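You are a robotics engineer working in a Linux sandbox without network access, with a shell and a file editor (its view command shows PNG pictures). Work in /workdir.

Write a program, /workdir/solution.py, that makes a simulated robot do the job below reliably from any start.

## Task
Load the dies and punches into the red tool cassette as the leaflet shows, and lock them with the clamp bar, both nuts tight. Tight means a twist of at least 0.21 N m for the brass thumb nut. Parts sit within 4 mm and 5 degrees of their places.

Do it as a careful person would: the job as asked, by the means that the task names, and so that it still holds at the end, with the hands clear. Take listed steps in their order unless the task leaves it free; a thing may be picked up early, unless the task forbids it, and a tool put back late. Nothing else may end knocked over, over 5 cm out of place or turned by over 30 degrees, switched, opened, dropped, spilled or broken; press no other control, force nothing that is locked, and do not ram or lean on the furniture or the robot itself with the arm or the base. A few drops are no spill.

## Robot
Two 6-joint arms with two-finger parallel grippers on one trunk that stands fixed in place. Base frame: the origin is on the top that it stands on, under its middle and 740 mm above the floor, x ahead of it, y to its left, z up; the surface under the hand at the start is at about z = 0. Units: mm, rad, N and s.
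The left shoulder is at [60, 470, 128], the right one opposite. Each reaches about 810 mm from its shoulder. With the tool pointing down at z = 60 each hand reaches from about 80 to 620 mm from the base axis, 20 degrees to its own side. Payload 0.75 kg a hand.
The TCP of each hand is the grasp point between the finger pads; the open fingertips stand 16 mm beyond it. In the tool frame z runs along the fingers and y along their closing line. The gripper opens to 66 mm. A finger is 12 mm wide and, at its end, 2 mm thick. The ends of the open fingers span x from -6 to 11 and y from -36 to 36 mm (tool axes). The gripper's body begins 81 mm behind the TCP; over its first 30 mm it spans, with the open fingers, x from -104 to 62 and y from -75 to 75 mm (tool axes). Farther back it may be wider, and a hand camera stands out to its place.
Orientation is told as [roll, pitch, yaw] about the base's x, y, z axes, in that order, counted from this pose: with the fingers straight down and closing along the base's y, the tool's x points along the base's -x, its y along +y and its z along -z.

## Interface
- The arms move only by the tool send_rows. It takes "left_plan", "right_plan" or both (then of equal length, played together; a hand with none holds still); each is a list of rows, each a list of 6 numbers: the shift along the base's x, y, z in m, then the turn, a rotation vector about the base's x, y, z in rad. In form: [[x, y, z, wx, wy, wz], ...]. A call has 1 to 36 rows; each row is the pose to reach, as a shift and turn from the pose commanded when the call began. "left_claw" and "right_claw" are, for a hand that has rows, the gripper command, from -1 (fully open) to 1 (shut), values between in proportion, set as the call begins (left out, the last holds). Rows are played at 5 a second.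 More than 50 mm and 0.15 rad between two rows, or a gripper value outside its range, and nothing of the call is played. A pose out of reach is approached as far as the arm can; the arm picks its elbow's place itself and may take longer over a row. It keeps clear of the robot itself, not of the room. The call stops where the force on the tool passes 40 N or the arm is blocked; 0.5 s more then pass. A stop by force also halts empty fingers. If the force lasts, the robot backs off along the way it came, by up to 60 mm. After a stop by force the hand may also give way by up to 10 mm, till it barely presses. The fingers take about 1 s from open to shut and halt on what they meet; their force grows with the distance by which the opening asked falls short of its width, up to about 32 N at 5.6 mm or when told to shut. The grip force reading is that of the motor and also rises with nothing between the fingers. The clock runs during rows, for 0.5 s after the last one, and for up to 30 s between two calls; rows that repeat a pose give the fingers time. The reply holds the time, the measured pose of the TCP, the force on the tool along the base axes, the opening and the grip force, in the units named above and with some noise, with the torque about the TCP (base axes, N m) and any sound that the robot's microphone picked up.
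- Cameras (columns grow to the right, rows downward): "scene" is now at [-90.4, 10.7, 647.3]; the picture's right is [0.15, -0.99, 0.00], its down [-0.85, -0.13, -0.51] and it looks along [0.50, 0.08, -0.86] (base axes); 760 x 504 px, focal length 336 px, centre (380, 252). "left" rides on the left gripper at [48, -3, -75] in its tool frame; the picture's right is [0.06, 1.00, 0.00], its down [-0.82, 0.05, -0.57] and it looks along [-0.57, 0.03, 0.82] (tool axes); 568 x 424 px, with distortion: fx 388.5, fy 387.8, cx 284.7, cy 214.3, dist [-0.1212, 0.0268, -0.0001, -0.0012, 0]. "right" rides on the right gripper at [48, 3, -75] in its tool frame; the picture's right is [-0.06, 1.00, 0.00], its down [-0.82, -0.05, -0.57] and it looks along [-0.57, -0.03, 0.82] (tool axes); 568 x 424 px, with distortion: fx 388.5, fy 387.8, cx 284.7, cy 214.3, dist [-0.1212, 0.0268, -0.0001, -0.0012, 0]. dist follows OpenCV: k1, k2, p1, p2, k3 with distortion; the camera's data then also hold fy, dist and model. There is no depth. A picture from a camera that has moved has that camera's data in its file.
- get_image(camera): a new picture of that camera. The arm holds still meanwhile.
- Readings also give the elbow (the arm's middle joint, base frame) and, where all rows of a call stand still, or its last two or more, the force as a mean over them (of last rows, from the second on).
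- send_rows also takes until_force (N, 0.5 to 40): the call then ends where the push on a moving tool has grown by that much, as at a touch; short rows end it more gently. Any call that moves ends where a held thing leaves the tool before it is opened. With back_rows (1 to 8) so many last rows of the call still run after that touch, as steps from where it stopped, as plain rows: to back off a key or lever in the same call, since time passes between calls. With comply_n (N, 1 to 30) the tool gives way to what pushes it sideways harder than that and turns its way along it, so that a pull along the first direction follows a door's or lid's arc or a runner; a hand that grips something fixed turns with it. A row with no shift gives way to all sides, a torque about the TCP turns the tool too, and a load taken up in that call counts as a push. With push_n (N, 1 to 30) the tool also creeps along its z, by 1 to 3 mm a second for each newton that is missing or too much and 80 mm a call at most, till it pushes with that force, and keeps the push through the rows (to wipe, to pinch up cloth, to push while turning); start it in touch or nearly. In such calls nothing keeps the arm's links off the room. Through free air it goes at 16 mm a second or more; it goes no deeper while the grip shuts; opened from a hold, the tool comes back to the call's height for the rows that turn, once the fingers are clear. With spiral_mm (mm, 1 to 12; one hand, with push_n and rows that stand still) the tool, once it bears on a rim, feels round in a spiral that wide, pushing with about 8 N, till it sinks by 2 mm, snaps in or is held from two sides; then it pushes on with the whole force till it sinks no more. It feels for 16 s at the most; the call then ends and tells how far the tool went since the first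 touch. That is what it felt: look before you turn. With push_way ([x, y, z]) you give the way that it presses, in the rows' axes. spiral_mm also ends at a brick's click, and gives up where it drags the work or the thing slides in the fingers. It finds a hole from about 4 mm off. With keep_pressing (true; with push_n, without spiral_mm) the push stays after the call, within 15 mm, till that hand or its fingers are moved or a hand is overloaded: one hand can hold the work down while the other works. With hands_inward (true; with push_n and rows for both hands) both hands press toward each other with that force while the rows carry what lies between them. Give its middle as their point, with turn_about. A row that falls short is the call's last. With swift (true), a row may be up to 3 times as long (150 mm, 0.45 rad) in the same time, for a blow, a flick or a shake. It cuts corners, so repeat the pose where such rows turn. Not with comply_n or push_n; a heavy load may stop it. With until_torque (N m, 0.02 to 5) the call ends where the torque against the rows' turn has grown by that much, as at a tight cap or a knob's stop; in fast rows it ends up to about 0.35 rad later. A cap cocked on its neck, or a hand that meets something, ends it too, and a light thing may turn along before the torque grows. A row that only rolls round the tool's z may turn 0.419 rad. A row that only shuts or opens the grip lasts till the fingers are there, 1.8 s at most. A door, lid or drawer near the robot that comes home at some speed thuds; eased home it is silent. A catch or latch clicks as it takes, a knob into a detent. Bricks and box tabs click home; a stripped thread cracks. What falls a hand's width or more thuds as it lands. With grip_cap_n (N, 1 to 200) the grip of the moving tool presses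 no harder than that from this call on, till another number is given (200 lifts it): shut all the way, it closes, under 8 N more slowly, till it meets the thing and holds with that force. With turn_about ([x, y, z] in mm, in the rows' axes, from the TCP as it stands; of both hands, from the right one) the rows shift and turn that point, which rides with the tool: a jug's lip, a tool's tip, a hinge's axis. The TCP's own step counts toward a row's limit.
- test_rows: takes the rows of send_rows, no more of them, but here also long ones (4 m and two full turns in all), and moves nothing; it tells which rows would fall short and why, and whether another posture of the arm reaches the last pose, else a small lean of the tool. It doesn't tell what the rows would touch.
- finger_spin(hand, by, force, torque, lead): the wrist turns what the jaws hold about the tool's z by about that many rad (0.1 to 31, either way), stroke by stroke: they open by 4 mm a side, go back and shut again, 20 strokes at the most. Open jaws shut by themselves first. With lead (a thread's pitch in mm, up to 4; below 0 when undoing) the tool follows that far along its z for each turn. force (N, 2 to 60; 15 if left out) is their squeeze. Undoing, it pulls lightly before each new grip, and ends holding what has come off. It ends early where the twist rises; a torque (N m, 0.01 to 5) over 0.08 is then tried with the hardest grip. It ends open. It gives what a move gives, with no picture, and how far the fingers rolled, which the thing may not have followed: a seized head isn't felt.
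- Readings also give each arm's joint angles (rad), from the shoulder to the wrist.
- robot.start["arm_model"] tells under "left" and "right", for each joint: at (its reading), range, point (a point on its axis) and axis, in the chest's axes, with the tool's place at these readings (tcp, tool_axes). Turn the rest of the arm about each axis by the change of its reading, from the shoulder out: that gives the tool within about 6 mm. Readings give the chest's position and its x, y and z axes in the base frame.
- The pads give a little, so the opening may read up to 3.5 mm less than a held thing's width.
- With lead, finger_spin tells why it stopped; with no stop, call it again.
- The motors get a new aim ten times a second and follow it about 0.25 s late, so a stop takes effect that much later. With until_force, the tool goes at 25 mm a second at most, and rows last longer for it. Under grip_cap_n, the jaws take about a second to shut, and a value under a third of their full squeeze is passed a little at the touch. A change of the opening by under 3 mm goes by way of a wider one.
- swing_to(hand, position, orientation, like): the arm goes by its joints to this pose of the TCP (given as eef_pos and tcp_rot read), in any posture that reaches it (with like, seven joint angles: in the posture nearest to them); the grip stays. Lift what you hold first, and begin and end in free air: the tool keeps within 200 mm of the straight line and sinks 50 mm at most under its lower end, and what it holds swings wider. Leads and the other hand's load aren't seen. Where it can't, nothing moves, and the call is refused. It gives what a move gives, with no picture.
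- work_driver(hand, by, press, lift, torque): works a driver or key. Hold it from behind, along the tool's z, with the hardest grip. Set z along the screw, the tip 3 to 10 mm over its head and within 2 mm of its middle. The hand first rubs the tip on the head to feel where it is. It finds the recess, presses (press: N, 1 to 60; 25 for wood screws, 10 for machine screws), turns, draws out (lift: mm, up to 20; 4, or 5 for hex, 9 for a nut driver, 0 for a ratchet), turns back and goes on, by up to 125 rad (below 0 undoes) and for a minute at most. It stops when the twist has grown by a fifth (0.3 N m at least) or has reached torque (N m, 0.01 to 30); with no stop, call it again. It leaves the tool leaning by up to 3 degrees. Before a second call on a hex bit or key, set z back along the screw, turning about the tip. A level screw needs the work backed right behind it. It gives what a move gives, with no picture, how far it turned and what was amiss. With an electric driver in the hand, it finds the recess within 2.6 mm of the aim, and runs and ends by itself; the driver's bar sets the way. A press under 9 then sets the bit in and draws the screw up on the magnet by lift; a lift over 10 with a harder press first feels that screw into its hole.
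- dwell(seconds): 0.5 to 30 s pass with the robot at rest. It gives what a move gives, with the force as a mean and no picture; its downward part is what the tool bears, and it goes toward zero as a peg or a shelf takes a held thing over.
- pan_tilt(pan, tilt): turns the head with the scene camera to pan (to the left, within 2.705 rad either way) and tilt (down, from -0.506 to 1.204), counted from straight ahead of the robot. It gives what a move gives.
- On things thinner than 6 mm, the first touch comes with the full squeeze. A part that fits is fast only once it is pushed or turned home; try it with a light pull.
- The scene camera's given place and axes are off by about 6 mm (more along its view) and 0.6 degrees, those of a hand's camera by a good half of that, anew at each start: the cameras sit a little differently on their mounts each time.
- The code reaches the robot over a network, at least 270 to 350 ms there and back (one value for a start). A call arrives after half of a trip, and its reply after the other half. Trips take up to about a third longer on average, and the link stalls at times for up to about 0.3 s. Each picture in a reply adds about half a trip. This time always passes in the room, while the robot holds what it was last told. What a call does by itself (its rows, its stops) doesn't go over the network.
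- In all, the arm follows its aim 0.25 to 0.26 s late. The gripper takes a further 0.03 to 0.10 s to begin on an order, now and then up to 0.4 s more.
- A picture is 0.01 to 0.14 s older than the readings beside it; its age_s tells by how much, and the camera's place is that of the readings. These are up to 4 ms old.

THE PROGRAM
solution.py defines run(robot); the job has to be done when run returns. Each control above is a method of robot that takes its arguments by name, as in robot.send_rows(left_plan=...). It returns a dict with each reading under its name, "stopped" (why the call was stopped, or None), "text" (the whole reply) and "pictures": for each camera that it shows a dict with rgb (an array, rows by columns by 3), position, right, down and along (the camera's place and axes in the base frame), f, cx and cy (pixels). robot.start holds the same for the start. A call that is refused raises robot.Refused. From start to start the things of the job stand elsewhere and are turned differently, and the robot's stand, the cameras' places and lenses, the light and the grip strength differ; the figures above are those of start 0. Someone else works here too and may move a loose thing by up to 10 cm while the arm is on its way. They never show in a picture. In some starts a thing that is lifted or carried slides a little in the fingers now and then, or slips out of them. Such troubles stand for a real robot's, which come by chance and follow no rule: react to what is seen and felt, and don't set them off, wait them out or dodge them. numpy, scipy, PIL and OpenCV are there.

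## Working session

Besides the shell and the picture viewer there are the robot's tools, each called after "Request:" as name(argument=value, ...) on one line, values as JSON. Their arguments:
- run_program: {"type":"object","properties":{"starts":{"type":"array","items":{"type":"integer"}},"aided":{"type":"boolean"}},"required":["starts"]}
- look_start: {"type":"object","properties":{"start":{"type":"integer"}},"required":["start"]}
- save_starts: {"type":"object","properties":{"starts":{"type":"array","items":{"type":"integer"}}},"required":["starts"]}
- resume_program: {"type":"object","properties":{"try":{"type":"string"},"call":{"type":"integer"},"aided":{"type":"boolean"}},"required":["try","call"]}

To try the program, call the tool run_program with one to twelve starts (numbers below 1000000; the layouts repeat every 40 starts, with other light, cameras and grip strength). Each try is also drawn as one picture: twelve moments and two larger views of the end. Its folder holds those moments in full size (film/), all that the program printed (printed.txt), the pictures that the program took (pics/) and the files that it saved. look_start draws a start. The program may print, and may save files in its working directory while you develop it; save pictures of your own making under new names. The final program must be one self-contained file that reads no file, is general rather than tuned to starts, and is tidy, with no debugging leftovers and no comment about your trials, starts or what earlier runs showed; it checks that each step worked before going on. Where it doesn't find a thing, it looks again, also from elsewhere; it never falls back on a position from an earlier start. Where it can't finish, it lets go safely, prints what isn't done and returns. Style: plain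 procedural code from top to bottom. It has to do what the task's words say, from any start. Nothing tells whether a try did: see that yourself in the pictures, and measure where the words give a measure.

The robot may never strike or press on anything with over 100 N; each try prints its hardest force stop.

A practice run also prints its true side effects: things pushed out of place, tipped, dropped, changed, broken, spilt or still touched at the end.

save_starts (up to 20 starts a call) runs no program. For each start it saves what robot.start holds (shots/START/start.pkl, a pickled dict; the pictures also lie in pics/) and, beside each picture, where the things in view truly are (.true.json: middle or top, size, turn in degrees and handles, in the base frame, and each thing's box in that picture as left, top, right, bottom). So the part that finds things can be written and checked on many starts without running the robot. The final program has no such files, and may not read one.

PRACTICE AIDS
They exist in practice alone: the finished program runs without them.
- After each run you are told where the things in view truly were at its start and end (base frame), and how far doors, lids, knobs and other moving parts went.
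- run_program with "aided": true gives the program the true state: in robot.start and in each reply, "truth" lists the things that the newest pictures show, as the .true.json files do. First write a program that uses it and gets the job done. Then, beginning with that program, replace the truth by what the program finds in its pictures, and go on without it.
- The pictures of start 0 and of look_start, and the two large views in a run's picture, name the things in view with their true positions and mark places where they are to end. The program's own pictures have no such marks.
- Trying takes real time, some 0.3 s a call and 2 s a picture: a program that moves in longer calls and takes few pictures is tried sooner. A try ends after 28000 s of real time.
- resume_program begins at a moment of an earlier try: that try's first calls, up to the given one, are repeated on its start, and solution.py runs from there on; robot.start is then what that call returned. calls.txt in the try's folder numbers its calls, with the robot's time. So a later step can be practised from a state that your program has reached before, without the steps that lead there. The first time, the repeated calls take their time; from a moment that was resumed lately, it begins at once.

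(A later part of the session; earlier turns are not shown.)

Request:
run_program(starts=[232,233,234,235,236,237,238,239], aided=false)

```text
start 232: the program ran to its end; ended at 1486 s after 644 calls; force stops 0; side effects: none; picture: runs/041_start232/film.png
truly, at the start (base frame, mm): green-banded die middle [464.0, 47.0, 30.0], turned -91.0 degrees; red-banded die middle [82.0, 162.0, 30.0], turned 88.0 degrees; blue-banded die middle [350.0, 372.0, 17.0], turned -1.0 degrees; yellow-banded die middle [191.0, 76.0, 30.0], turned -109.0 degrees; ear punch middle [344.0, -535.0, 40.0], turned -159.0 degrees; orange-banded punch middle [133.0, -242.0, 40.0], turned -78.0 degrees; blue-banded punch middle [439.0, -266.0, 40.0], turned -35.0 degrees; ear punch middle [155.0, -90.0, 40.0], turned -82.0 degrees; clamp bar middle [395.0, -89.0, 47.0], turned -89.0 degrees; brass thumb nut middle [396.0, 95.0, 9.0], turned 49.0 degrees; brass thumb nut middle [174.0, -298.0, 9.0], turned -177.0 degrees; leaflet middle [602.0, -58.0, 133.0], turned -90.0 degrees
truly, at the end (base frame, mm): green-banded die middle [258.0, -19.0, 40.0], turned -90.0 degrees; red-banded die middle [258.0, -49.0, 40.0], turned 90.0 degrees; blue-banded die middle [258.0, -84.0, 40.0], turned 90.0 degrees; yellow-banded die middle [258.0, -126.0, 40.0], turned -90.0 degrees; ear punch middle [322.0, -127.0, 50.0], turned -90.0 degrees; orange-banded punch middle [322.0, -56.0, 50.0], turned -90.0 degrees; blue-banded punch middle [322.0, -88.0, 50.0], turned -90.0 degrees; ear punch middle [322.0, -13.0, 50.0], turned 90.0 degrees; clamp bar middle [290.0, -71.0, 79.0], turned -90.0 degrees; brass thumb nut middle [290.0, 48.0, 49.0], turned 116.0 degrees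; brass thumb nut middle [290.0, -188.0, 49.0], turned -111.0 degrees; ring binder middle [620.0, 460.0, 159.0], turned -88.0 degrees
All parts are in the cassette and both nuts are tight.

start 233: the program ran to its end; ended at 1672 s after 727 calls; force stops 0; side effects: none; picture: runs/041_start233/film.png
truly, at the start (base frame, mm): green-banded die middle [416.0, 116.0, 30.0], turned 66.0 degrees; red-banded die middle [217.0, 266.0, 10.0], turned 74.0 degrees; blue-banded die middle [380.0, 236.0, 17.0], turned 18.0 degrees; yellow-banded die middle [128.0, 255.0, 30.0], turned 5.0 degrees; ear punch middle [196.0, -367.0, 40.0], turned -88.0 degrees; orange-banded punch middle [136.0, -91.0, 40.0], turned 45.0 degrees; blue-banded punch middle [63.0, -146.0, 40.0], turned -143.0 degrees; ear punch middle [318.0, -89.0, 40.0], turned -159.0 degrees; clamp bar middle [460.0, -89.0, 47.0], turned 94.0 degrees; brass thumb nut middle [208.0, 492.0, 9.0], turned 113.0 degrees; brass thumb nut middle [112.0, 119.0, 9.0], turned -129.0 degrees; leaflet middle [621.0, 100.0, 133.0], turned -95.0 degrees
truly, at the end (base frame, mm): green-banded die middle [258.0, 131.0, 40.0], turned 90.0 degrees; red-banded die middle [258.0, 101.0, 40.0], turned -90.0 degrees; blue-banded die middle [258.0, 66.0, 40.0], turned 90.0 degrees; yellow-banded die middle [258.0, 24.0, 40.0], turned 90.0 degrees; ear punch middle [322.0, 23.0, 50.0], turned -90.0 degrees; orange-banded punch middle [322.0, 93.0, 50.0], turned 90.0 degrees; blue-banded punch middle [322.0, 63.0, 50.0], turned -90.0 degrees; ear punch middle [322.0, 137.0, 50.0], turned 90.0 degrees; clamp bar middle [289.0, 81.0, 79.0], turned 90.0 degrees; brass thumb nut middle [290.0, 198.0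, 49.0], turned 170.0 degrees; brass thumb nut middle [290.0, -38.0, 49.0], turned 26.0 degrees; ring binder middle [620.0, 610.0, 159.0], turned -88.0 degrees
Setback: stopped in row 24 (left hand): the held thing left the tool; the commanded pose is now the measured one
Setback: stopped in row 9 (left hand): the held thing left the tool; the commanded pose is now the measured one
All parts are in the cassette and both nuts are tight.

start 234: the program ran to its end; ended at 1492 s after 633 calls; force stops 0; side effects: none; picture: runs/041_start234/film.png
truly, at the start (base frame, mm): green-banded die middle [507.0, 320.0, 30.0], turned 149.0 degrees; red-banded die middle [203.0, 195.0, 30.0], turned -172.0 degrees; blue-banded die middle [168.0, 27.0, 30.0], turned -84.0 degrees; yellow-banded die middle [189.0, 476.0, 17.0], turned 13.0 degrees; ear punch middle [294.0, -437.0, 40.0], turned 139.0 degrees; orange-banded punch middle [90.0, -113.0, 40.0], turned 66.0 degrees; blue-banded punch middle [458.0, -337.0, 40.0], turned 30.0 degrees; ear punch middle [450.0, -231.0, 40.0], turned 84.0 degrees; clamp bar middle [424.0, -15.0, 47.0], turned -83.0 degrees; brass thumb nut middle [443.0, 300.0, 9.0], turned -99.0 degrees; brass thumb nut middle [93.0, -216.0, 9.0], turned 160.0 degrees; leaflet middle [620.0, -59.0, 133.0], turned -82.0 degrees; pen pot middle [690.0, -470.0, 49.0], turned -90.0 degrees
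truly, at the end (base frame, mm): green-banded die middle [258.0, 81.0, 40.0], turned 90.0 degrees; red-banded die middle [258.0, 51.0, 40.0], turned 90.0 degrees; blue-banded die middle [258.0, 16.0, 40.0], turned -90.0 degrees; yellow-banded die middle [258.0, -25.0, 40.0], turned 90.0 degrees; ear punch middle [322.0, -27.0, 50.0], turned -90.0 degrees; orange-banded punch middle [322.0, 43.0, 50.0], turned 90.0 degrees; blue-banded punch middle [322.0, 13.0, 50.0], turned 90.0 degrees; ear punch middle [322.0, 87.0, 50.0], turned 90.0 degrees; clamp bar middle [291.0, 31.0, 79.0], turned -90.0 degrees; brass thumb nut middle [290.0, 148.0, 49.0], turned -94.0 degrees; brass thumb nut middle [290.0, -88.0, 49.0], turned 162.0 degrees; ring binder middle [620.0, 560.0, 159.0], turned -88.0 degrees
All parts are in the cassette and both nuts are tight.

start 235: the program ran to its end; ended at 1813 s after 779 calls; force stops 0; side effects: none; picture: runs/041_start235/film.png
truly, at the start (base frame, mm): green-banded die middle [436.0, 282.0, 30.0], turned -152.0 degrees; red-banded die middle [160.0, 304.0, 30.0], turned 92.0 degrees; blue-banded die middle [326.0, 544.0, 30.0], turned -50.0 degrees; yellow-banded die middle [375.0, 189.0, 30.0], turned -150.0 degrees; ear punch middle [350.0, -379.0, 14.0], turned -7.0 degrees; orange-banded punch middle [470.0, -270.0, 40.0], turned 166.0 degrees; blue-banded punch middle [498.0, -193.0, 40.0], turned 83.0 degrees; ear punch middle [416.0, 28.0, 40.0], turned -164.0 degrees; clamp bar middle [151.0, 15.0, 47.0], turned -68.0 degrees; brass thumb nut middle [424.0, 410.0, 9.0], turned -97.0 degrees; brass thumb nut middle [159.0, -252.0, 9.0], turned -95.0 degrees; leaflet middle [611.0, 146.0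, 133.0], turned -81.0 degrees
truly, at the end (base frame, mm): green-banded die middle [258.0, 131.0, 40.0], turned 90.0 degrees; red-banded die middle [258.0, 101.0, 40.0], turned -90.0 degrees; blue-banded die middle [258.0, 66.0, 40.0], turned -90.0 degrees; yellow-banded die middle [258.0, 26.0, 40.0], turned 90.0 degrees; ear punch middle [322.0, 23.0, 50.0], turned -90.0 degrees; orange-banded punch middle [322.0, 94.0, 50.0], turned -90.0 degrees; blue-banded punch middle [322.0, 64.0, 50.0], turned 90.0 degrees; ear punch middle [322.0, 137.0, 50.0], turned 90.0 degrees; clamp bar middle [289.0, 80.0, 79.0], turned -90.0 degrees; brass thumb nut middle [290.0, 198.0, 49.0], turned -20.0 degrees; brass thumb nut middle [290.0, -38.0, 49.0], turned -77.0 degrees; ring binder middle [620.0, 610.0, 159.0], turned -88.0 degrees
Setback: the green die is not where it was
All parts are in the cassette and both nuts are tight.

start 236: the program ran to its end; ended at 1928 s after 777 calls; force stops 0; side effects: none; picture: runs/041_start236/film.png
truly, at the start (base frame, mm): green-banded die middle [76.0, 87.0, 30.0], turned 106.0 degrees; red-banded die middle [438.0, 153.0, 30.0], turned -108.0 degrees; blue-banded die middle [132.0, 332.0, 30.0], turned -109.0 degrees; yellow-banded die middle [234.0, 361.0, 30.0], turned -131.0 degrees; ear punch middle [176.0, -318.0, 40.0], turned 15.0 degrees; orange-banded punch middle [469.0, -421.0, 40.0], turned 157.0 degrees; blue-banded punch middle [276.0, -253.0, 40.0], turned 30.0 degrees; ear punch middle [448.0, -295.0, 14.0], turned -84.0 degrees; clamp bar middle [408.0, -50.0, 47.0], turned 84.0 degrees; brass thumb nut middle [115.0, -21.0, 9.0], turned 161.0 degrees; brass thumb nut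 middle [178.0, -11.0, 9.0], turned 104.0 degrees; leaflet middle [588.0, -140.0, 133.0], turned -90.0 degrees
truly, at the end (base frame, mm): green-banded die middle [258.0, -19.0, 40.0], turned 90.0 degrees; red-banded die middle [258.0, -49.0, 40.0], turned -90.0 degrees; blue-banded die middle [258.0, -84.0, 40.0], turned 90.0 degrees; yellow-banded die middle [258.0, -125.0, 40.0], turned -90.0 degrees; ear punch middle [322.0, -127.0, 50.0], turned -90.0 degrees; orange-banded punch middle [322.0, -57.0, 50.0], turned 90.0 degrees; blue-banded punch middle [322.0, -87.0, 50.0], turned 90.0 degrees; ear punch middle [322.0, -13.0, 50.0], turned 90.0 degrees; clamp bar middle [290.0, -69.0, 79.0], turned 90.0 degrees; brass thumb nut middle [290.0, -188.0, 49.0], turned 101.0 degrees; brass thumb nut middle [290.0, 48.0, 49.0], turned 172.0 degrees; ring binder middle [620.0, 460.0, 159.0], turned -88.0 degrees
Setback: stopped in row 10 (right hand): the held thing left the tool; the commanded pose is now the measured one
Setback: stopped in row 9 (right hand): the held thing left the tool; the commanded pose is now the measured one
Setback: stopped in row 7 (right hand): the held thing left the tool; the commanded pose is now the measured one
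Setback: stopped in row 9 (right hand): the held thing left the tool; the commanded pose is now the measured one
All parts are in the cassette and both nuts are tight.

start 237: the program ran to its end; ended at 2910 s after 1236 calls; force stops 1, the hardest at 40 N; side effects: none; picture: runs/041_start237/film.png
truly, at the start (base frame, mm): green-banded die middle [204.0, 357.0, 30.0], turned -173.0 degrees; red-banded die middle [424.0, 402.0, 30.0], turned 120.0 degrees; blue-banded die middle [201.0, 132.0, 30.0], turned -173.0 degrees; yellow-banded die middle [442.0, 221.0, 30.0], turned 116.0 degrees; ear punch middle [151.0, -52.0, 40.0], turned -15.0 degrees; orange-banded punch middle [407.0, -319.0, 40.0], turned 146.0 degrees; blue-banded punch middle [153.0, -265.0, 40.0], turned -64.0 degrees; ear punch middle [412.0, -504.0, 14.0], turned -156.0 degrees; clamp bar middle [430.0, -3.0, 47.0], turned 71.0 degrees; brass thumb nut middle [159.0, 12.0, 9.0], turned -108.0 degrees; brass thumb nut middle [455.0, -201.0, 9.0], turned 140.0 degrees; leaflet middle [634.0, -31.0, 133.0], turned -97.0 degrees
truly, at the end (base frame, mm): green-banded die middle [258.0, -19.0, 40.0], turned -90.0 degrees; red-banded die middle [258.0, -49.0, 40.0], turned 90.0 degrees; blue-banded die middle [258.0, -84.0, 40.0], turned -90.0 degrees; yellow-banded die middle [258.0, -125.0, 40.0], turned 90.0 degrees; ear punch middle [322.0, -13.0, 50.0], turned 90.0 degrees; orange-banded punch middle [322.0, -56.0, 50.0], turned -90.0 degrees; blue-banded punch middle [322.0, -88.0, 50.0], turned -90.0 degrees; ear punch middle [322.0, -127.0, 50.0], turned -90.0 degrees; clamp bar middle [291.0, -69.0, 79.0], turned 90.0 degrees; brass thumb nut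 middle [290.0, 48.0, 49.0], turned -40.0 degrees; brass thumb nut middle [290.0, -188.0, 49.0], turned 157.0 degrees; ring binder middle [620.0, 460.0, 159.0], turned -88.0 degrees
Setback: the ear punch does not go in
Setback: the clamp bar does not go in
Setback: the orange punch is not where it was
Setback: stopped in row 13 (left hand): the force on the tool passed its limit at 40 N (the readings are from after the stop); the commanded pose is now the measured one
Setback: the orange punch has slipped out
Setback: stopped in row 8 (right hand): the held thing left the tool; the commanded pose is now the measured one
All parts are in the cassette and both nuts are tight.

start 238: the program ran to its end; ended at 1581 s after 656 calls; force stops 0; side effects: none; picture: runs/041_start238/film.png
truly, at the start (base frame, mm): green-banded die middle [351.0, 166.0, 30.0], turned 90.0 degrees; red-banded die middle [257.0, 490.0, 30.0], turned 2.0 degrees; blue-banded die middle [111.0, 217.0, 30.0], turned 96.0 degrees; yellow-banded die middle [348.0, 489.0, 17.0], turned -31.0 degrees; ear punch middle [406.0, -234.0, 40.0], turned -79.0 degrees; orange-banded punch middle [397.0, -348.0, 40.0], turned -119.0 degrees; blue-banded punch middle [154.0, -259.0, 40.0], turned -179.0 degrees; ear punch middle [115.0, -151.0, 40.0], turned 38.0 degrees; clamp bar middle [377.0, -3.0, 47.0], turned 72.0 degrees; brass thumb nut middle [-52.0, 186.0, 9.0], turned 142.0 degrees; brass thumb nut middle [118.0, -22.0, 9.0], turned 15.0 degrees; leaflet middle [591.0, -32.0, 133.0], turned -80.0 degrees
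truly, at the end (base frame, mm): green-banded die middle [208.0, 81.0, 40.0], turned -90.0 degrees; red-banded die middle [208.0, 51.0, 40.0], turned -90.0 degrees; blue-banded die middle [208.0, 15.0, 40.0], turned 90.0 degrees; yellow-banded die middle [208.0, -26.0, 40.0], turned 90.0 degrees; ear punch middle [272.0, -27.0, 50.0], turned -90.0 degrees; orange-banded punch middle [272.0, 43.0, 50.0], turned 90.0 degrees; blue-banded punch middle [272.0, 13.0, 50.0], turned 90.0 degrees; ear punch middle [272.0, 87.0, 50.0], turned 90.0 degrees; clamp bar middle [239.0, 31.0, 79.0], turned 90.0 degrees; brass thumb nut middle [240.0, 148.0, 49.0], turned 173.0 degrees; brass thumb nut middle [240.0, -88.0, 49.0], turned 26.0 degrees; ring binder middle [570.0, 560.0, 159.0], turned -88.0 degrees
All parts are in the cassette and both nuts are tight.

start 239: the program ran to its end; ended at 1479 s after 637 calls; force stops 0; side effects: none; picture: runs/041_start239/film.png
truly, at the start (base frame, mm): green-banded die middle [91.0, 47.0, 30.0], turned -101.0 degrees; red-banded die middle [550.0, 253.0, 30.0], turned 52.0 degrees; blue-banded die middle [156.0, -29.0, 30.0], turned -104.0 degrees; yellow-banded die middle [432.0, 248.0, 30.0], turned -18.0 degrees; ear punch middle [550.0, -305.0, 40.0], turned 3.0 degrees; orange-banded punch middle [400.0, -272.0, 40.0], turned 30.0 degrees; blue-banded punch middle [14.0, -180.0, 40.0], turned -82.0 degrees; ear punch middle [88.0, -112.0, 40.0], turned -9.0 degrees; clamp bar middle [428.0, 57.0, 47.0], turned -99.0 degrees; brass thumb nut middle [149.0, 119.0, 9.0], turned 162.0 degrees; brass thumb nut middle [434.0, -161.0, 9.0], turned -76.0 degrees; leaflet middle [638.0, -18.0,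 133.0], turned -87.0 degrees
truly, at the end (base frame, mm): green-banded die middle [258.0, 81.0, 40.0], turned -90.0 degrees; red-banded die middle [258.0, 51.0, 40.0], turned -90.0 degrees; blue-banded die middle [258.0, 16.0, 40.0], turned -90.0 degrees; yellow-banded die middle [258.0, -26.0, 40.0], turned 90.0 degrees; ear punch middle [322.0, -27.0, 50.0], turned -90.0 degrees; orange-banded punch middle [322.0, 44.0, 50.0], turned -90.0 degrees; blue-banded punch middle [322.0, 14.0, 50.0], turned -90.0 degrees; ear punch middle [322.0, 87.0, 50.0], turned 90.0 degrees; clamp bar middle [290.0, 30.0, 79.0], turned -90.0 degrees; brass thumb nut middle [290.0, 148.0, 49.0], turned -124.0 degrees; brass thumb nut middle [290.0, -88.0, 49.0], turned -1.0 degrees; ring binder middle [620.0, 560.0, 159.0], turned -88.0 degrees
All parts are in the cassette and both nuts are tight.
```

```bash
cd /workdir; cmp solution.py old/fallback_038.py && echo unchanged; cat runs/041_start237/printed.txt; wc -l runs/041_start237/calls.txt; head -5 runs/041_start237/calls.txt | cut -c1-250; ls runs/041_start237/pics | wc -l; ls runs/041_start237/film
```

```text
unchanged
Setback: the ear punch does not go in
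Setback: the clamp bar does not go in
Setback: the orange punch is not where it was
Setback: stopped in row 13 (left hand): the force on the tool passed its limit at 40 N (the readings are from after the stop); the commanded pose is now the measured one
Setback: the orange punch has slipped out
Setback: stopped in row 8 (right hand): the held thing left the tool; the commanded pose is now the measured one
All parts are in the cassette and both nuts are tight.
1236 runs/041_start237/calls.txt
1 2.7 s send_rows
2 4.7 s swing_to
3 6.4 s send_rows
4 8.4 s swing_to
5 9.9 s pan_tilt
498
00_0s.png
01_203s.png
02_505s.png
03_944s.png
04_1205s.png
05_1615s.png
06_1755s.png
07_2020s.png
08_2181s.png
09_2581s.png
10_2832s.png
11_2910s.png
```

View /workdir/runs/041_start237/film.png

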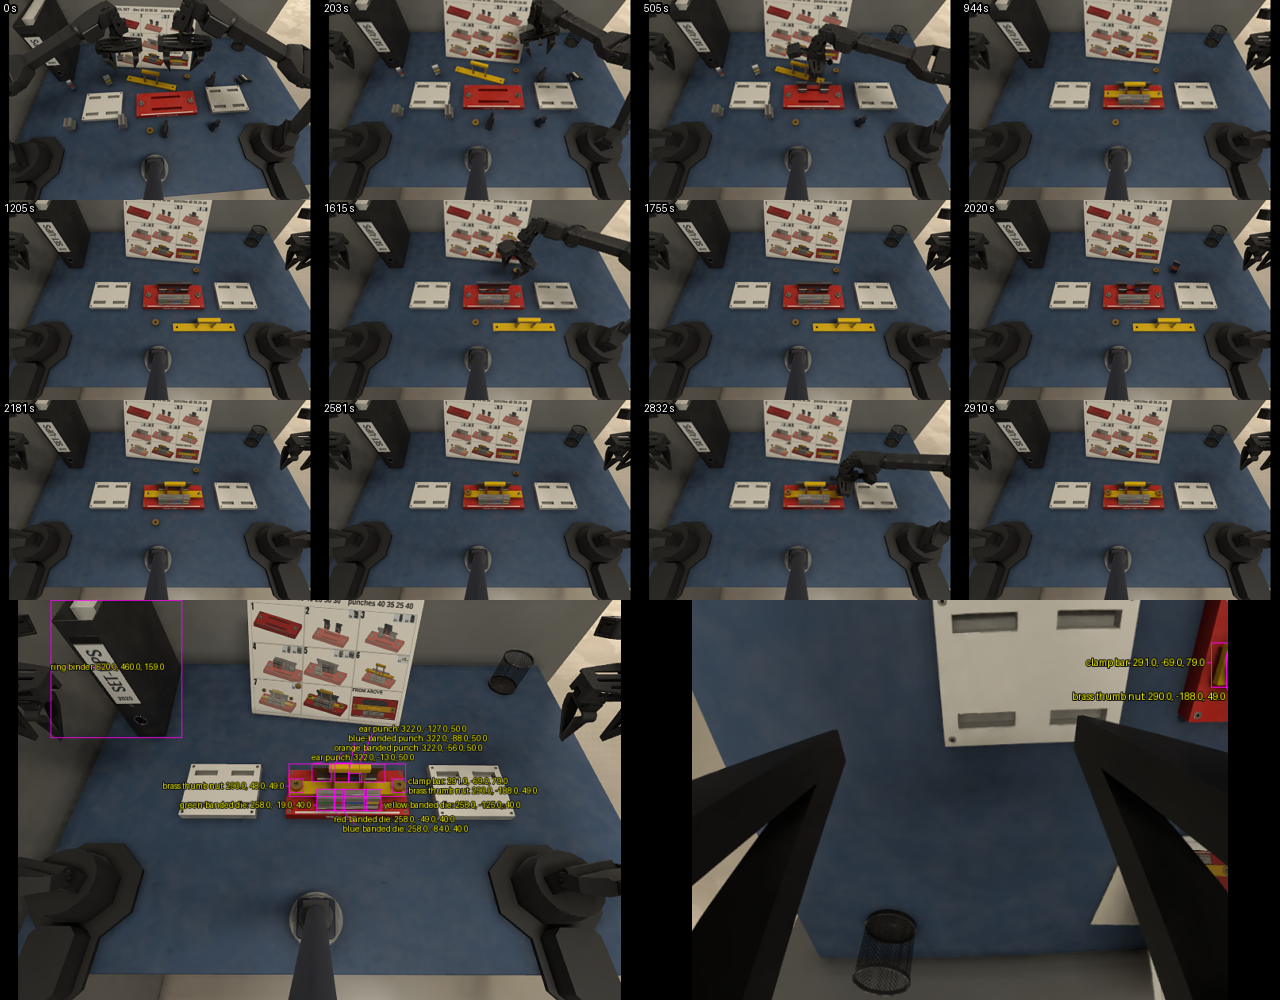

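```bash
cd /workdir; wc -l src/*.py; cat src/s9.py
```

```text
  294 src/s1.py
  217 src/s2.py
  322 src/s3.py
  152 src/s4.py
  247 src/s5.py
  176 src/s6.py
  192 src/s7.py
  244 src/s8.py
  191 src/s9.py
 2035 total
# --------------------------------------------------------------------------------------------- the job

def place(kind, x, y, z, heading=1):
    """A place in the cassette's frame; parts in a slot are pushed home along their heading, where an ear points too."""
    return dict(kind=kind, T=shift(x, y, z) @ turn(Z, heading * np.pi / 2), tight=False, tries=0)


def leaflet():
    far = [('ear punch', 50, 1), ('ear punch', -50, -1), ('orange punch', 12.5, 1), ('blue punch', -17.5, 1)]
    near = [('green die', 50), ('red die', 20), ('blue die', -15), ('yellow die', -55)]
    return ([place(kind, SLOT_X, y, SEAT, heading) for kind, y, heading in far]
            + [place(kind, -SLOT_X, y, SEAT) for kind, y in near] + [place('clamp bar', 0, 0, BAR_SEAT)]
            + [place('nut', 0, y, NUT_ON_STUD) for y in (STUD_Y, -STUD_Y)])


def occupant(w, place):
    """The part that sits in a place as it should.  Studs, or a full slot, leave it no room to be a little off,
    so that there a wider margin is allowed for the measuring."""
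    family, T = SHAPES[place['kind']]['family'], w['cassette']['T'] @ place['T']
    lowest, highest = (NUT_SEAT - NUT_ON_STUD - 2.5, 2.5) if family == 'nut' else (-3, 3.5)
    in_line = sum(norm(put(inv(T), part['T'][:3, 3])[1:]) < 4 for part in w['parts'])
    margin = 6 if family in ('bar', 'nut') or in_line == 4 else 3.3
    for part in w['parts']:
        if part['kind'] == place['kind']:
            offs = inv(T) @ part['T'] @ twins(part['shape'])
            off = offs[offs[:, X, X].argmax()]
            aligned = off[Z, Z] > np.cos(0.06) and (family == 'nut' or off[X, X] > np.cos(0.06))
            if aligned and norm(off[:2, 3]) < margin and lowest < off[Z, 3] < highest:
                return part
    return None


def way_in(w, place):
    """The pose over which a part comes down and the pose at which it ends: in a slot, flush with what is ahead."""
    T = w['cassette']['T'] @ place['T']
    if SHAPES[place['kind']]['family'] not in ('die', 'punch'):
        return T, T
    middle, half = put(inv(T), w['cassette']['T'][:3, 3])[X], SHAPES[place['kind']]['length'] / 2
    ahead, behind = middle + SLOT_END - half, middle - SLOT_END + half
    for part in filter(None, (occupant(w, other) for other in w['places'] if other is not place)):
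        x, y, _ = put(inv(T), part['T'][:3, 3])
        if abs(y) < 5 and x > 0:
            ahead = min(ahead, x - part['shape']['length'] / 2 - half)
        elif abs(y) < 5:
            behind = max(behind, x + part['shape']['length'] / 2 + half)
    if ahead - behind < 8:
        return [T @ shift(x=(ahead + behind) / 2)] * 2
    return T @ shift(x=ahead - 4), T @ shift(x=ahead)


def moves_for(w, place, goal):
    """Parts with a move that would help to fill a place, or None: the bar off a slot that it covers, else a
    suitable part toward the goal, or a loose neighbour out of its way."""
    settled = [occupant(w, other) for other in w['places']]
    loose = [part for part in w['parts'] if not any(part is other for other in settled)]
    for part in filter(None, settled):
        if part['kind'] == 'clamp bar' and place['kind'] != 'nut':
            yield part, plan_away(w, part, centre_of(part))
            return
    side = w['cassette']['T'][:3, Y] * place['T'][Y, 3]
    suitable = [part for part in loose if part['kind'] == place['kind']]
    suitable.sort(key=lambda part: (not on_cassette(w, part), -centre_of(part) @ side))
    for part in suitable:
        yield part, plan_move(w, part, goal, min(0.5 * place['tries'], 3))
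    for part in suitable:
        for other in sorted(without(loose, part), key=lambda other: norm(centre_of(other) - centre_of(part)))[:3]:
            if plan_move(dict(w, parts=without(w['parts'], other)), part, goal, 0):
                yield other, plan_away(w, other, centre_of(part))
    if suitable:
        forget(w, suitable[0])


def fill(w, place):
    """Makes the next move toward filling a place."""
    entry, goal = way_in(w, place)
    park_both(w)
    for part, move in moves_for(w, place, goal):
        if move:
            pick(w, part, move)
            over = entry @ inv(goal) @ move['goal'] if move['last'] else move['goal']
            return set_down(w, move['arm'], over, move['goal'], move['last'])
    raise Setback('the %s is not found, or there is no way to bring it to its place' % place['kind'])


def undone(w):
    if not w['ready']:
        return w['places']
    return [place for place in w['places'] if not occupant(w, place) or place['kind'] == 'nut' and not place['tight']]


def next_place(w):
    """The first step that is left and that no nut has locked in, unless it has failed too often."""
    locked = any(place['kind'] == 'nut' and occupant(w, place) for place in w['places'])
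    left = [place for place in undone(w) if place['kind'] == 'nut' or not locked]
    return left[0] if left and left[0]['tries'] < 10 else None


def work(w, doubtful):
    """Takes the leaflet's steps in order, each time starting from what is seen.  The cassette is inspected
    when in doubt, before and after the bar goes on, and at the end."""
    while True:
        look_over(w, next_place(w) and next_place(w)['kind'])
        place = next_place(w)
        if doubtful or not w['inspected'] and (place is None or place['kind'] == 'clamp bar'):
            inspect(w)
            doubtful, w['inspected'] = False, True
            continue
        if place is None:
            return
        w['inspected'] = False
        for arm in w['arms']:
            arm.update(overlap=min(1.5 + place['tries'] / 2, 5), failures=arm['failures'] if place['tries'] else [])
        try:
            if occupant(w, place):
                screw_down(w, occupant(w, place), w['cassette']['T'] @ shift(*place['T'][:2, 3]))
                place['tight'] = True
            else:
                place['tight'], doubtful = False, place['kind'] == 'clamp bar'
                fill(w, place)
        finally:
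            place['tries'] += 1


def get_ready(w):
    """Parks the arms, finds cassette, racks and room, and calibrates arms and cameras."""
    for arm in w['arms']:
        w['at work'] = arm
        if w['plates']:
            park(w, arm)
        else:
            with suppress(Setback):
                y = 0.7 * tool(arm)[Y, 3] + 0.3 * HOME[Y] * arm['side']
                glide(arm, shift(HOME[X], y, HOME[Z]) @ pointing(0, 0), 40, learn=False)
            swing(arm, home_of(arm))
    for pan, tilt in ((0, 1.05), (0.3, 0.95), (-0.3, 0.95)):
        w['robot'].pan_tilt(pan=pan, tilt=tilt)
        scene = scene_view(w)
        cassettes = find_plates(scene, 'cassette')
        if cassettes:
            break
    else:
        raise Setback('the cassette is not to be seen')
    w.update(cassette=cassettes[0], plates=cassettes[:1] + find_plates(scene, 'rack')[:2])
    find_room(w, scene)
    calibrate(w, scene)
    find_room(w, scene)
    w['ready'] = True


def new_world(robot):
    return {'robot': robot, 'arms': [new_arm(robot, 'left', 1), new_arm(robot, 'right', -1)], 'at work': None,
            'ready': False, 'scene error': np.eye(4), 'room': [], 'plates': [], 'parts': [], 'lost': [], 'given up': [],
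            'unknown': [new_thing('unseen', np.eye(4))], 'places': leaflet(), 'inspected': False,
            'random': np.random.default_rng(0)}


def carry_out(w):
    """Works till all is done or nothing more can be done, and takes up the work again after each setback."""
    for setbacks in range(30):
        try:
            if setbacks:
                recover(w)
            if not w['ready']:
                get_ready(w)
            return work(w, setbacks > 0)
        except Exception as trouble:
            print('Setback:', trouble)


def leave(w):
    """Puts down what a hand may still hold and parks the arms."""
    for attempt in range(3):
        with suppress(Exception):
            if attempt or w['at work']['held']:
                recover(w)
            return park_both(w)


def report(w):
    for place in undone(w):
        print('Not done:', place['kind'])
    if not undone(w):
        print('All parts are in the cassette and both nuts are tight.')


def run(robot):
    build_shapes()
    w = new_world(robot)
    carry_out(w)
    leave(w)
    report(w)
```

```bash
cd /workdir; cat src/s6.py; cat mont.py | head -30; ls runs/041_start237/pics | sed -n '1,12p'; cat runs/041_start237/pics/$(ls runs/041_start237/pics | grep json | head -3 | tail -1)
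```

```text
# ----------------------------------------------------------------------------------- finding the parts

STOCK = ['clamp bar', 'ear punch', 'ear punch', 'orange punch', 'blue punch', 'green die', 'red die', 'blue die',
         'yellow die', 'nut', 'nut']


def missing(w):
    left = list(STOCK)
    for part in w['parts']:
        left.remove(part['kind'])
    return left


def without(things, thing):
    return [other for other in things if other is not thing]


def forget(w, part):
    """Takes a part off the list and notes where it was last."""
    w['parts'] = without(w['parts'], part)
    w['lost'].insert(0, part)


def remember(w, part):
    """Puts a part on the list; if that has all of its kind already, in place of the most doubtful of them."""
    if part['kind'] not in missing(w):
        forget(w, min((other for other in w['parts'] if other['kind'] == part['kind']), key=lambda p: p['shares'][0]))
    w['parts'].append(part)
    w['lost'] = [other for other in w['lost'] if other['kind'] in missing(w)]


def screens(w, part=None):
    """The things that may hide a part."""
    return without(w['parts'] + w['plates'], part)


def convincing(thing):
    """Whether enough of a fitted thing is seen and borne out.  A nut's knurled rim suits its model less well."""
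    edges, _, colour = thing['shares']
    if thing['kind'] == 'nut':
        return thing['seen'][0] > 25 and (edges > 0.55 or edges > 0.38 and colour > 0.6)
    return thing['seen'][0] > 25 and edges > 0.47 and thing['score'] > 0


def clearly_better(a, b):
    return a['score'] > 1.08 * b['score'] + 3 and apart(a, b) > 2


def or_askew(thing, views, others, widths):
    """A fitted thing, or the same at another height and tilt if that suits the views clearly better."""
    loose = fit(thing, views, others, ANY_WAY, widths)
    return loose if clearly_better(loose, thing) else thing


def or_reversed(part, views, others):
    """A fitted part, or the same with its ear at the other end if that suits the views better."""
    if not part['shape'].get('ear'):
        return part
    return max(part, fit(dict(part, T=part['T'] @ turn(Z, np.pi)), views, others, ANY_WAY * 0.1), key=score_of)


def floors_at(w, spot):
    """The heights on which something may rest near a spot."""
    floors = [0]
    for plate in w['plates']:
        if (np.abs(put(inv(plate['T']), spot)) < plate['shape']['half'] + 20)[:2].all():
            floors += [plate['shape']['top'], SEAT]
            if plate is w['cassette'] and len(w['parts']) > 9:
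                floors += [BAR_SEAT, NUT_SEAT, NUT_ON_STUD, 68.5]
    return floors


def best_match(w, spot, views, kinds, any_way):
    """The part of these kinds that suits the views of a spot best, if it is convincing."""
    known = screens(w)
    found = search(kinds, spot, views, known, floors_at(w, spot), any_way) if kinds else []
    found += [fit(part, views, known, ANY_WAY) for part in w['lost']
              if part['kind'] in kinds and norm((centre_of(part) - spot)[:2]) < 40]
    if not found:
        return None
    for part in sorted(found, key=score_of)[-4:] if any_way else []:
        part = or_reversed(fit(part, views, known, ANY_WAY, CLOSE_UP), views, known)
        found.append(fit(part, views, known, ANY_WAY))
    part = or_reversed(or_askew(max(found, key=score_of), views, known, FROM_AFAR), views, known)
    return part if convincing(part) and not collides(part, known, 4.5) else None


def recognise(w, spot, views):
    """The part that the views show at a spot, if any: resting on a flat top, or else lying anyhow."""
    bar = [kind for kind in missing(w) if kind == 'clamp bar']
    small = sorted(set(missing(w)) - set(bar))
    for kinds, any_way in ((bar, False), (sorted(set(STOCK[1:])), False), (small, True), (bar, True)):
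        part = best_match(w, spot, views, kinds, any_way)
        if part:
            doubtful = part['shares'][0] < 0.62 and not any_way
            rival = best_match(w, spot, views, [part['kind']], True) if doubtful else None
            return rival if rival and clearly_better(rival, part) else part
    return None


def still_there(w, part, scene):
    """Whether the scene view shows yellow where the bar or a nut is listed, or anything where another part is."""
    _, area, colour = agreement(scene, part['shape'], inv(scene['T']) @ part['T'], screens(w, part) + w['room'][:3])
    (seen, borne), least = {'bar': (colour, 0.7), 'nut': (colour, 0.35)}.get(part['shape']['family'], (area, 0.55))
    return borne > least * seen - 0.5


def overviews(w, scene):
    """The scene view, then views of the table from above with the hands."""
    yield scene
    for arm in w['arms']:
        for x, y in ((440, 480), (440, 230), (280, 40), (150, 250), (0, 170)):
            q, eyes = outlooks(w, arm, np.array([x, y * arm['side'], 0.0]), [290, 340])
            for best in np.argsort(-eyes[:, Z])[:5]:
                if view := look_from(w, arm, q[best]):
                    yield view
                    break


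def next_spot(w, view, tried):
    """Where to look next: at the bar, at the nearest thing not accounted for, where a part was last, and
    only then at the far end of the table."""
    arm, far = w['at work'], w['cassette']['T'][X, 3] + 330
    yellow = from_above(view, coloured(view, 'yellow') & ~silhouette(view, w['room'], 2), 5)
    spots = [(0, np.r_[patch.mean(0), 24]) for patch in patches(yellow, 3000) if 'clamp bar' in missing(w)]
    spots += [(norm(spot - tool(arm)[:3, 3]) + 1000 * (spot[Y] * arm['side'] < 0) + 4000 * (spot[X] > far), spot)
              for spot, _ in spots_in(w, view)]
    spots += [(3000, np.r_[centre_of(part)[:2], 24]) for part in w['lost']]
    spots = [(cost, spot) for cost, spot in spots if all(norm(spot - other) > 25 for other in tried)]
    return min(spots, key=lambda entry: entry[0])[1] if spots else None


def find_missing(w, scene):
    """Looks closely at every spot where a missing part may be; meanwhile the hands keep above all that may stand."""
    w['unknown'], tried, looks = [new_thing('unseen', np.eye(4))], [], 0
    for view in overviews(w, scene):
        while missing(w) and looks < 30 and (spot := next_spot(w, view, tried)) is not None:
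            part, looks = recognise(w, spot, look_at(w, spot) + [view]), looks + 1
            if part is None or part['kind'] not in missing(w):
                tried.append(spot)
            if part is not None:
                remember(w, part)
        if not missing(w):
            break
    w['given up'] = missing(w)


def look_over(w, needed=None):
    """Brings the list of parts up to date: forgets those that have gone, and finds those that are missing."""
    scene = scene_view(w)
    for part in list(w['parts']):
        if not still_there(w, part, scene):
            forget(w, part)
    if missing(w) and (missing(w) != w['given up'] or needed in missing(w)):
        find_missing(w, scene)
    w['unknown'] = [new_thing('unknown', shift(*spot[:2])) for spot, size in spots_in(w, scene)
                    if size > 0.5 and all(norm(spot - centre_of(part)) > 90 for part in w['parts'])]


def on_cassette(w, part):
    return (np.abs(put(inv(w['cassette']['T']), centre_of(part))) < w['cassette']['shape']['half'])[:2].all()


def inspect(w):
    """Looks at the parts on the cassette from two sides and measures them anew."""
    parts = [part for part in w['parts'] if on_cassette(w, part)]
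    views = look_at(w, put(w['cassette']['T'], np.array([0, 0, 70.0]))) if parts else []
    for part in parts if views else []:
        others = screens(w, part)
        seen = or_askew(fit(part, views, others, NEARBY), views, others, FROM_AFAR)
        if convincing(seen):
            part.update(seen)
        elif seen['seen'][0] > 60 and seen['shares'][0] < 0.33:
            forget(w, part)


import sys,glob
from PIL import Image, ImageDraw
def mont(files,out,cols=3,rot=True,scale=1.0):
    ims=[]
    for f in files:
        im=Image.open(f).convert('RGB')
        if rot and 'scene' not in f: im=im.rotate(180)
        if scale!=1: im=im.resize((int(im.width*scale),int(im.height*scale)),Image.LANCZOS)
        ImageDraw.Draw(im).text((3,3),f.split('/')[-1],fill=(255,255,0))
        ims.append(im)
    w=max(i.width for i in ims);h=max(i.height for i in ims)
    W=Image.new('RGB',(w*cols,h*((len(ims)+cols-1)//cols)))
    for i,im in enumerate(ims): W.paste(im,((i%cols)*w,(i//cols)*h))
    W.save(out)
if __name__=='__main__':
    mont(sys.argv[4:],sys.argv[1],int(sys.argv[2]),True,float(sys.argv[3]))
000_left.json
000_left.png
000_right.json
000_right.png
000_scene.json
000_scene.png
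007_scene.json
007_scene.png
010_left.json
010_left.png
013_left.json
013_left.png
{"position": [-87.7, -5.2, 649.4], "right": [-0.0722, -0.9974, 0.0], "down": [-0.8426, 0.061, -0.5351], "along": [0.5337, -0.0387, -0.8448], "f": 387.0, "cx": 380.0, "cy": 252.0, "age_s": 0.023}
```

```bash
cd /workdir; cat src/s8.py; grep -n get_image runs/041_start237/calls.txt | awk '{printf "%s:%s ", NR, $2}' | fold -w 200
```

```text
# -------------------------------------------------------------------------------------------- handling

# How far a fit may shift and turn a held part: y is the line of the pads, z points down.
AS_TAKEN = np.array([2, 1.5, 4, 0.015, 0.015, 0.015])
SLID_DOWN = np.array([0.25, 1.5, 4, 0.015, 0.02, 0.015])
IN_HAND = np.array([4, 1.5, 4, 0.015, 0.12, 0.015])
NUDGES = [(0, 0), (0, 0), (0.8, 0), (-0.8, 0), (0, 0.8), (0, -0.8), (1.3, 0.5), (-1.3, -0.5)]
DOWN = np.array([0, 0, -1])


def holds(arm):
    return -5 < arm['opening'] - arm['held']['width'] < 3


def pick(w, part, move):
    """Looks at the part from close by, takes it and lifts it."""
    arm, name = move['arm'], part['kind']
    take_over(w, arm)
    grip(arm, move['opening'])
    travel(w, arm, joints_for(arm['base'], part['T'] @ move['grasp'] @ shift(z=-HOVER)))
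    seen = fit(part, [hand_view(w, arm)], screens(w, part), NEARBY, CLOSE_UP)
    forget(w, part)
    if not convincing(seen):
        raise Setback('the %s is not where it was' % name)
    goal, lift = seen['T'] @ move['grasp'], headroom(seen['shape'], seen['T'], things_about(w))
    if not feel_along(arm, goal @ shift(z=[-39, -26, -13, 0]), goal[:3, Z]):
        raise Setback('the fingers meet something on the way to the ' + name)
    settle(arm, goal, 1.2)
    grip(arm, 0)
    along_pads = change(np.eye(4), inv(tool(arm)) @ goal) * [1, 0, 1, 0, 1, 0]
    arm['held'] = dict(seen, grip=twist(along_pads) @ inv(move['grasp']), width=move['width'])
    if not holds(arm):
        raise Setback('the fingers do not hold the ' + name)
    glide(arm, lifted(arm, tool(arm), lift), 5, learn=False)


def look_in_hand(w, arm):
    """Finds out how the held part sits between the fingers now: it may have slid down or swung on the pads."""
    view, held, T = hand_view(w, arm), arm['held'], tool(arm)
    if not holds(arm):
        raise Setback('the %s has slipped out' % held['kind'])
    level = np.cross(T[:3, Y], DOWN) / norm(np.cross(T[:3, Y], DOWN))
    pads = frame(np.c_[level, T[:3, Y], np.cross(level, T[:3, Y])], put(T, np.array([2.5, 0, 9])))

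    def best_fit(spread, *slides):
        guesses = [pads @ shift(x, 0, z) @ turn(Y, a) @ inv(pads) @ T @ held['grip'] for x, z, a in product(*slides)]
        fits = [fit(dict(held, T=guess), [view], screens(w), spread, CLOSE_UP, pads) for guess in guesses]
        return max(fits, key=score_of)

    best = best_fit(SLID_DOWN if held['kind'] == 'clamp bar' else AS_TAKEN, [0], [0, 5], [0])
    for slides in (([-5, 0, 5], [-4, 2, 8], [-0.15, 0, 0.15]),
                   ([-10, -4, 4, 10], [0, 7, 14, 21], [-0.5, -0.25, 0, 0.25, 0.5])):
        loose = best_fit(IN_HAND, *slides)
        best = loose if clearly_better(loose, best) else best
        if convincing(best):
            held['grip'] = inv(T) @ best['T']
            return True
    return False


def lower(arm, entry, goal, height):
    """Lowers the held part from a height over the entry pose, slides it to the goal and seats it there."""
    hold = inv(arm['held']['grip'])
    heights = np.linspace(height, 2.5, int(height / 9) + 2)[1:]
    if not feel_along(arm, shift(z=heights) @ entry @ hold, DOWN):
        return False
    push = (goal - entry)[:3, 3]
    if push.any():
        push = push / norm(push)
        glide(arm, shift(*2.5 * (push - DOWN)) @ goal @ hold, 2, learn=False)
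    for depth in (1.5, 3.5):
        glide(arm, shift(*push + depth * DOWN) @ goal @ hold, 2, learn=False)
        if miss(arm, goal @ hold)[Z] < 2:
            return True
    return False


def lose_hold(w, arm):
    held, arm['held'] = arm['held'], None
    w['lost'].insert(0, dict(held, T=tool(arm) @ held['grip']))


def let_go(w, arm):
    """Lets the part bear its own weight, opens and draws back."""
    width = arm['held']['width']
    lose_hold(w, arm)
    follow(arm, posture(arm)[None], learn=False)
    grip(arm, width + 8)
    glide(arm, tool(arm) @ shift(z=-HOVER), 7)


def set_down(w, arm, entry, goal, exact):
    """Carries the held part over the entry pose and puts it down at the goal; then looks where it stands."""
    held = arm['held']
    top = height = headroom(held['shape'], entry, things_about(w))
    travel(w, arm, joints_for(arm['base'], shift(z=height) @ entry @ inv(held['grip'])))
    for nudge in NUDGES if exact else NUDGES[:2]:
        height = min(top, miss(arm, entry @ inv(held['grip']))[Z] + 14)
        if miss(arm, entry @ inv(held['grip']))[Z] < top - 6:
            glide(arm, shift(z=height) @ entry @ inv(held['grip']), 4)
        if not look_in_hand(w, arm) and exact:
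            raise Setback('the %s is not to be made out in the hand' % held['kind'])
        if lower(arm, entry @ shift(*nudge), goal @ shift(*nudge), height):
            break
    else:
        if exact:
            raise Setback('the %s does not go in' % held['kind'])
    let_go(w, arm)
    view, others = hand_view(w, arm), screens(w)
    part = fit(new_thing(held['kind'], goal), [view], others, NEARBY * [1, 1, 0.5, 0.5, 0.5, 0.5], CLOSE_UP)
    part = or_askew(part, [view], others, CLOSE_UP)
    if convincing(part):
        remember(w, part)


def put_aside(w, arm):
    """Puts the held part down on an open spot of the table."""
    held = arm['held']
    part = dict(held, T=tool(arm) @ held['grip'])
    poses, costs = free_poses(w, part, part['T'][:3, 3])
    T, lift = poses @ inv(held['grip']), np.full(len(poses), 30.0)
    costs = costs + reach_costs(arm, T, lift) + MOVE_COST * (poses[:, Z, Z] < 0.9)
    for i in np.argsort(costs)[:min(60, np.isfinite(costs).sum())]:
        if (np.isfinite(gap_costs(arm, T[[i]], lift[[i]], np.array([held['width']]), things_about(w)).min())
                and plan_way(w, arm, posture(arm), stations(arm, T[i], 30)[3])):
            return set_down(w, arm, poses[i], poses[i], False)
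    feel_along(arm, shift(z=-np.arange(8, 400, 8.0)) @ tool(arm), DOWN)
    let_go(w, arm)


def back_off(arm):
    """Gets a low hand up: back along the fingers if it is empty, else straight up, else up and in or out."""
    T = tool(arm)
    inward = (arm['base'] - T)[:3, 3] * [1, 1, 0] / norm((arm['base'] - T)[:2, 3])
    rise = (170 if arm['held'] else 140) - T[Z, 3]
    goals = [] if arm['held'] else [T @ shift(z=-min(rise, HOVER))]
    for share, lean in product((1, 0.5, 0.25), (0, 0.3, -0.4)):
        goals.append(shift(*rise * share * (inward * lean - DOWN)) @ T)
    for goal in goals if rise > 5 else []:
        path = np.r_[[posture(arm)], line(arm, T, goal, 8)]
        gaps = base_clearance(arm, path, arm['opening'])
        if passable(arm, path) and gaps.min() > min(gaps[0], 4) - 1:
            return glide(arm, goal, 8, learn=False)


def recover(w):
    """After a setback: gets the hand into free air and empty."""
    arm = w['at work']
    arm['failures'].append(posture(arm))
    swing(arm, posture(arm))
    if arm['held']:
        grip(arm, 0)
        if not holds(arm):
            lose_hold(w, arm)
    if not arm['held']:
        grip(arm, min(max(arm['opening'] + 6, 20), WIDE))
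    back_off(arm)
    if arm['held']:
        put_aside(w, arm)


# ------------------------------------------------------------------------------------------------ nuts

SPIN = 2.6                                      # a long stroke turns the wrist from -SPIN to SPIN
SNUG_READING, TIGHT_READING = 0.27, 0.37        # N m; well over the 0.21 asked for, as the wrist's friction shows too


def over_stud(arm, stud, height, spin=None):
    """Postures with the fingers straight down along a stud, closing across the cassette unless a spin is given."""
    q = joints_for(arm['base'], stud @ shift(z=height) @ pointing(np.pi / 2, 0))
    q[..., 5] = (q[..., 5] + np.pi / 2) % np.pi - np.pi / 2 if spin is None else spin
    return q


def take_nut(arm, stud, height, spin):
    """From above the stud, takes the nut so that the hand pushes it to no side."""
    swing(arm, over_stud(arm, stud, 100, spin))
    follow(arm, over_stud(arm, stud, np.array([90, 82, 76, 73]), spin))
    if not feel_along(arm, tool_at(arm, over_stud(arm, stud, np.array([height]), spin)), DOWN):
        raise Setback('the fingers meet something on the way to the nut')
    settle(arm, tool_at(arm, over_stud(arm, stud, height, spin)))
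    grip(arm, 0)
    if not 25 < arm['opening'] < 33:
        raise Setback('the fingers do not hold the nut')
    arm['way'] = np.eye(6)[5]
    follow(arm, posture(arm)[None], learn=False)


def leave_nut(arm, stud):
    grip(arm, 39)
    follow(arm, over_stud(arm, stud, np.array([72, 80, 90, 100]), posture(arm)[5]), learn=False)


def run_down(arm, stud, left, gently):
    """Turns the nut by one long stroke from a shallow grip; returns how far the wrist got."""
    take_nut(arm, stud, max(NUT_SEAT + left + 20, 66), -SPIN)
    angles = np.linspace(0, 2 * SPIN, 37 if gently else 17)[1:]
    with suppress(Setback):
        send(arm, arm['sent'] + np.outer(angles, np.eye(6)[5]), **({'until_torque': 0.25} if gently else {}))
    turned = posture(arm)[5] + SPIN
    leave_nut(arm, stud)
    return turned


def tighten(arm, stud, height):
    """Turns the nut in short steps from a deep grip; returns the greatest twist that the wrist felt."""
    take_nut(arm, stud, height, over_stud(arm, stud, height)[5] - 0.25)
    twists = [0]
    while len(twists) < 5 and max(twists) < TIGHT_READING:
        send(arm, arm['sent'] + np.outer([0.06, 0.12, 0.12], np.eye(6)[5]))
        twists.append(abs(arm['twist']))
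    leave_nut(arm, stud)
    return max(twists)


def screw_down(w, nut, stud):
    """Runs a nut down its stud stroke by stroke, till it is seen on its seat and was felt to be tight twice,
    or more often if its height leaves a doubt."""
    def ease(arm):
        margin = joint_margin(arm, over_stud(arm, stud, np.array([57, 100]))).min()
        return min(margin, 0.3) - norm(arm['base'][:3, 3] - stud[:3, 3]) / 5000

    arm = max(w['arms'], key=ease)
    take_over(w, arm)
    grip(arm, 39)
    travel(w, arm, over_stud(arm, stud, 100))
    twists, turned = [0], 0
    for stroke in range(18):
        seen = fit(nut, [hand_view(w, arm)], screens(w, nut), np.array([0.5, 0.5, 2.4, 0.003, 0.003, 0.005]), CLOSE_UP)
        if not convincing(seen) or norm((seen['T'] - stud)[:2, 3]) > 3:
            forget(w, nut)
            raise Setback('the nut is not on its stud')
        nut.update(seen)
        left, stopped = nut['T'][Z, 3] - NUT_SEAT, False
        if sum(twist >= TIGHT_READING for twist in twists) >= max(2, left / 0.6):
            return
        if twists[-1] < SNUG_READING:
            angle = run_down(arm, stud, left, left < 2 or turned > 30)
            turned, stopped = turned + angle, angle < 2 * SPIN - 0.3 and left < 3
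        if twists[-1] >= SNUG_READING or stopped or left < 0.8 or turned > 38:
            twists.append(tighten(arm, stud, 58 + stroke % 3))
    raise Setback('the nut does not come tight')


1:10.3 2:17.5 3:24.6 4:35.6 5:40.6 6:49.2 7:55.9 8:60.4 9:78.1 10:88.1 11:95.3 12:104.3 13:110.8 14:115.7 15:138.1 16:144.1 17:156.3 18:164.0 19:170.1 20:176.6 21:181.4 22:189.2 23:197.3 24:208.3 25:2
21.5 26:226.6 27:236.3 28:243.7 29:255.8 30:266.4 31:275.8 32:282.7 33:297.1 34:307.2 35:316.0 36:327.7 37:336.1 38:344.0 39:356.3 40:364.1 41:382.8 42:404.2 43:418.3 44:425.7 45:433.1 46:455.2 47:470
.1 48:477.3 49:487.4 50:505.7 51:532.4 52:539.2 53:547.9 54:564.0 55:589.5 56:596.1 57:603.9 58:623.0 59:639.0 60:646.4 61:659.8 62:673.2 63:686.2 64:691.3 65:698.5 66:716.8 67:740.0 68:745.7 69:758.9
 70:778.1 71:798.9 72:812.3 73:819.1 74:828.5 75:847.0 76:868.7 77:875.6 78:881.8 79:887.3 80:893.0 81:901.1 82:918.5 83:938.3 84:944.3 85:950.9 86:956.7 87:967.5 88:974.5 89:991.9 90:1004.2 91:1009.4
 92:1017.3 93:1033.7 94:1043.3 95:1050.9 96:1061.8 97:1069.7 98:1080.7 99:1088.6 100:1098.3 101:1112.7 102:1125.4 103:1132.7 104:1138.3 105:1143.3 106:1148.1 107:1156.4 108:1172.6 109:1198.3 110:1204.
9 111:1211.1 112:1216.2 113:1221.3 114:1228.4 115:1244.1 116:1262.9 117:1272.5 118:1282.4 119:1292.0 120:1301.8 121:1311.8 122:1321.3 123:1338.1 124:1350.6 125:1356.7 126:1362.4 127:1367.5 128:1372.6 
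129:1380.2 130:1404.1 131:1424.1 132:1432.4 133:1438.5 134:1444.0 135:1451.1 136:1461.5 137:1487.0 138:1499.6 139:1505.0 140:1514.6 141:1527.1 142:1534.0 143:1541.4 144:1573.9 145:1582.8 146:1615.3 14
7:1622.7 148:1628.4 149:1636.1 150:1659.6 151:1679.8 152:1685.8 153:1691.6 154:1697.2 155:1703.2 156:1711.7 157:1737.1 158:1750.1 159:1755.4 160:1763.5 161:1790.0 162:1802.9 163:1808.4 164:1814.2 165:
1819.2 166:1824.9 167:1838.4 168:1863.9 169:1874.6 170:1880.7 171:1887.4 172:1893.0 173:1902.8 174:1910.9 175:1923.6 176:1947.9 177:1960.1 178:1965.2 179:1976.5 180:1998.4 181:2011.3 182:2019.7 183:20
27.6 184:2043.4 185:2068.3 186:2075.0 187:2081.2 188:2086.4 189:2091.8 190:2100.1 191:2115.8 192:2134.8 193:2144.6 194:2155.7 195:2161.0 196:2167.1 197:2172.9 198:2181.4 199:2193.3 200:2211.5 201:2225
.9 202:2230.8 203:2238.4 204:2255.8 205:2274.4 206:2293.3 207:2315.9 208:2334.7 209:2353.9 210:2377.4 211:2415.2 212:2429.8 213:2435.7 214:2445.4 215:2468.6 216:2475.8 217:2483.4 218:2504.7 219:2510.3
 220:2517.4 221:2545.1 222:2562.9 223:2575.4 224:2580.7 225:2595.9 226:2619.7 227:2631.9 228:2637.9 229:2644.7 230:2663.9 231:2676.8 232:2683.9 233:2690.7 234:2707.3 235:2727.5 236:2746.3 237:2765.2 2
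38:2783.8 239:2806.9 240:2835.5 241:2868.3 242:2883.9 243:2889.3 244:2895.4 245:2901.2 246:2909.4 
```

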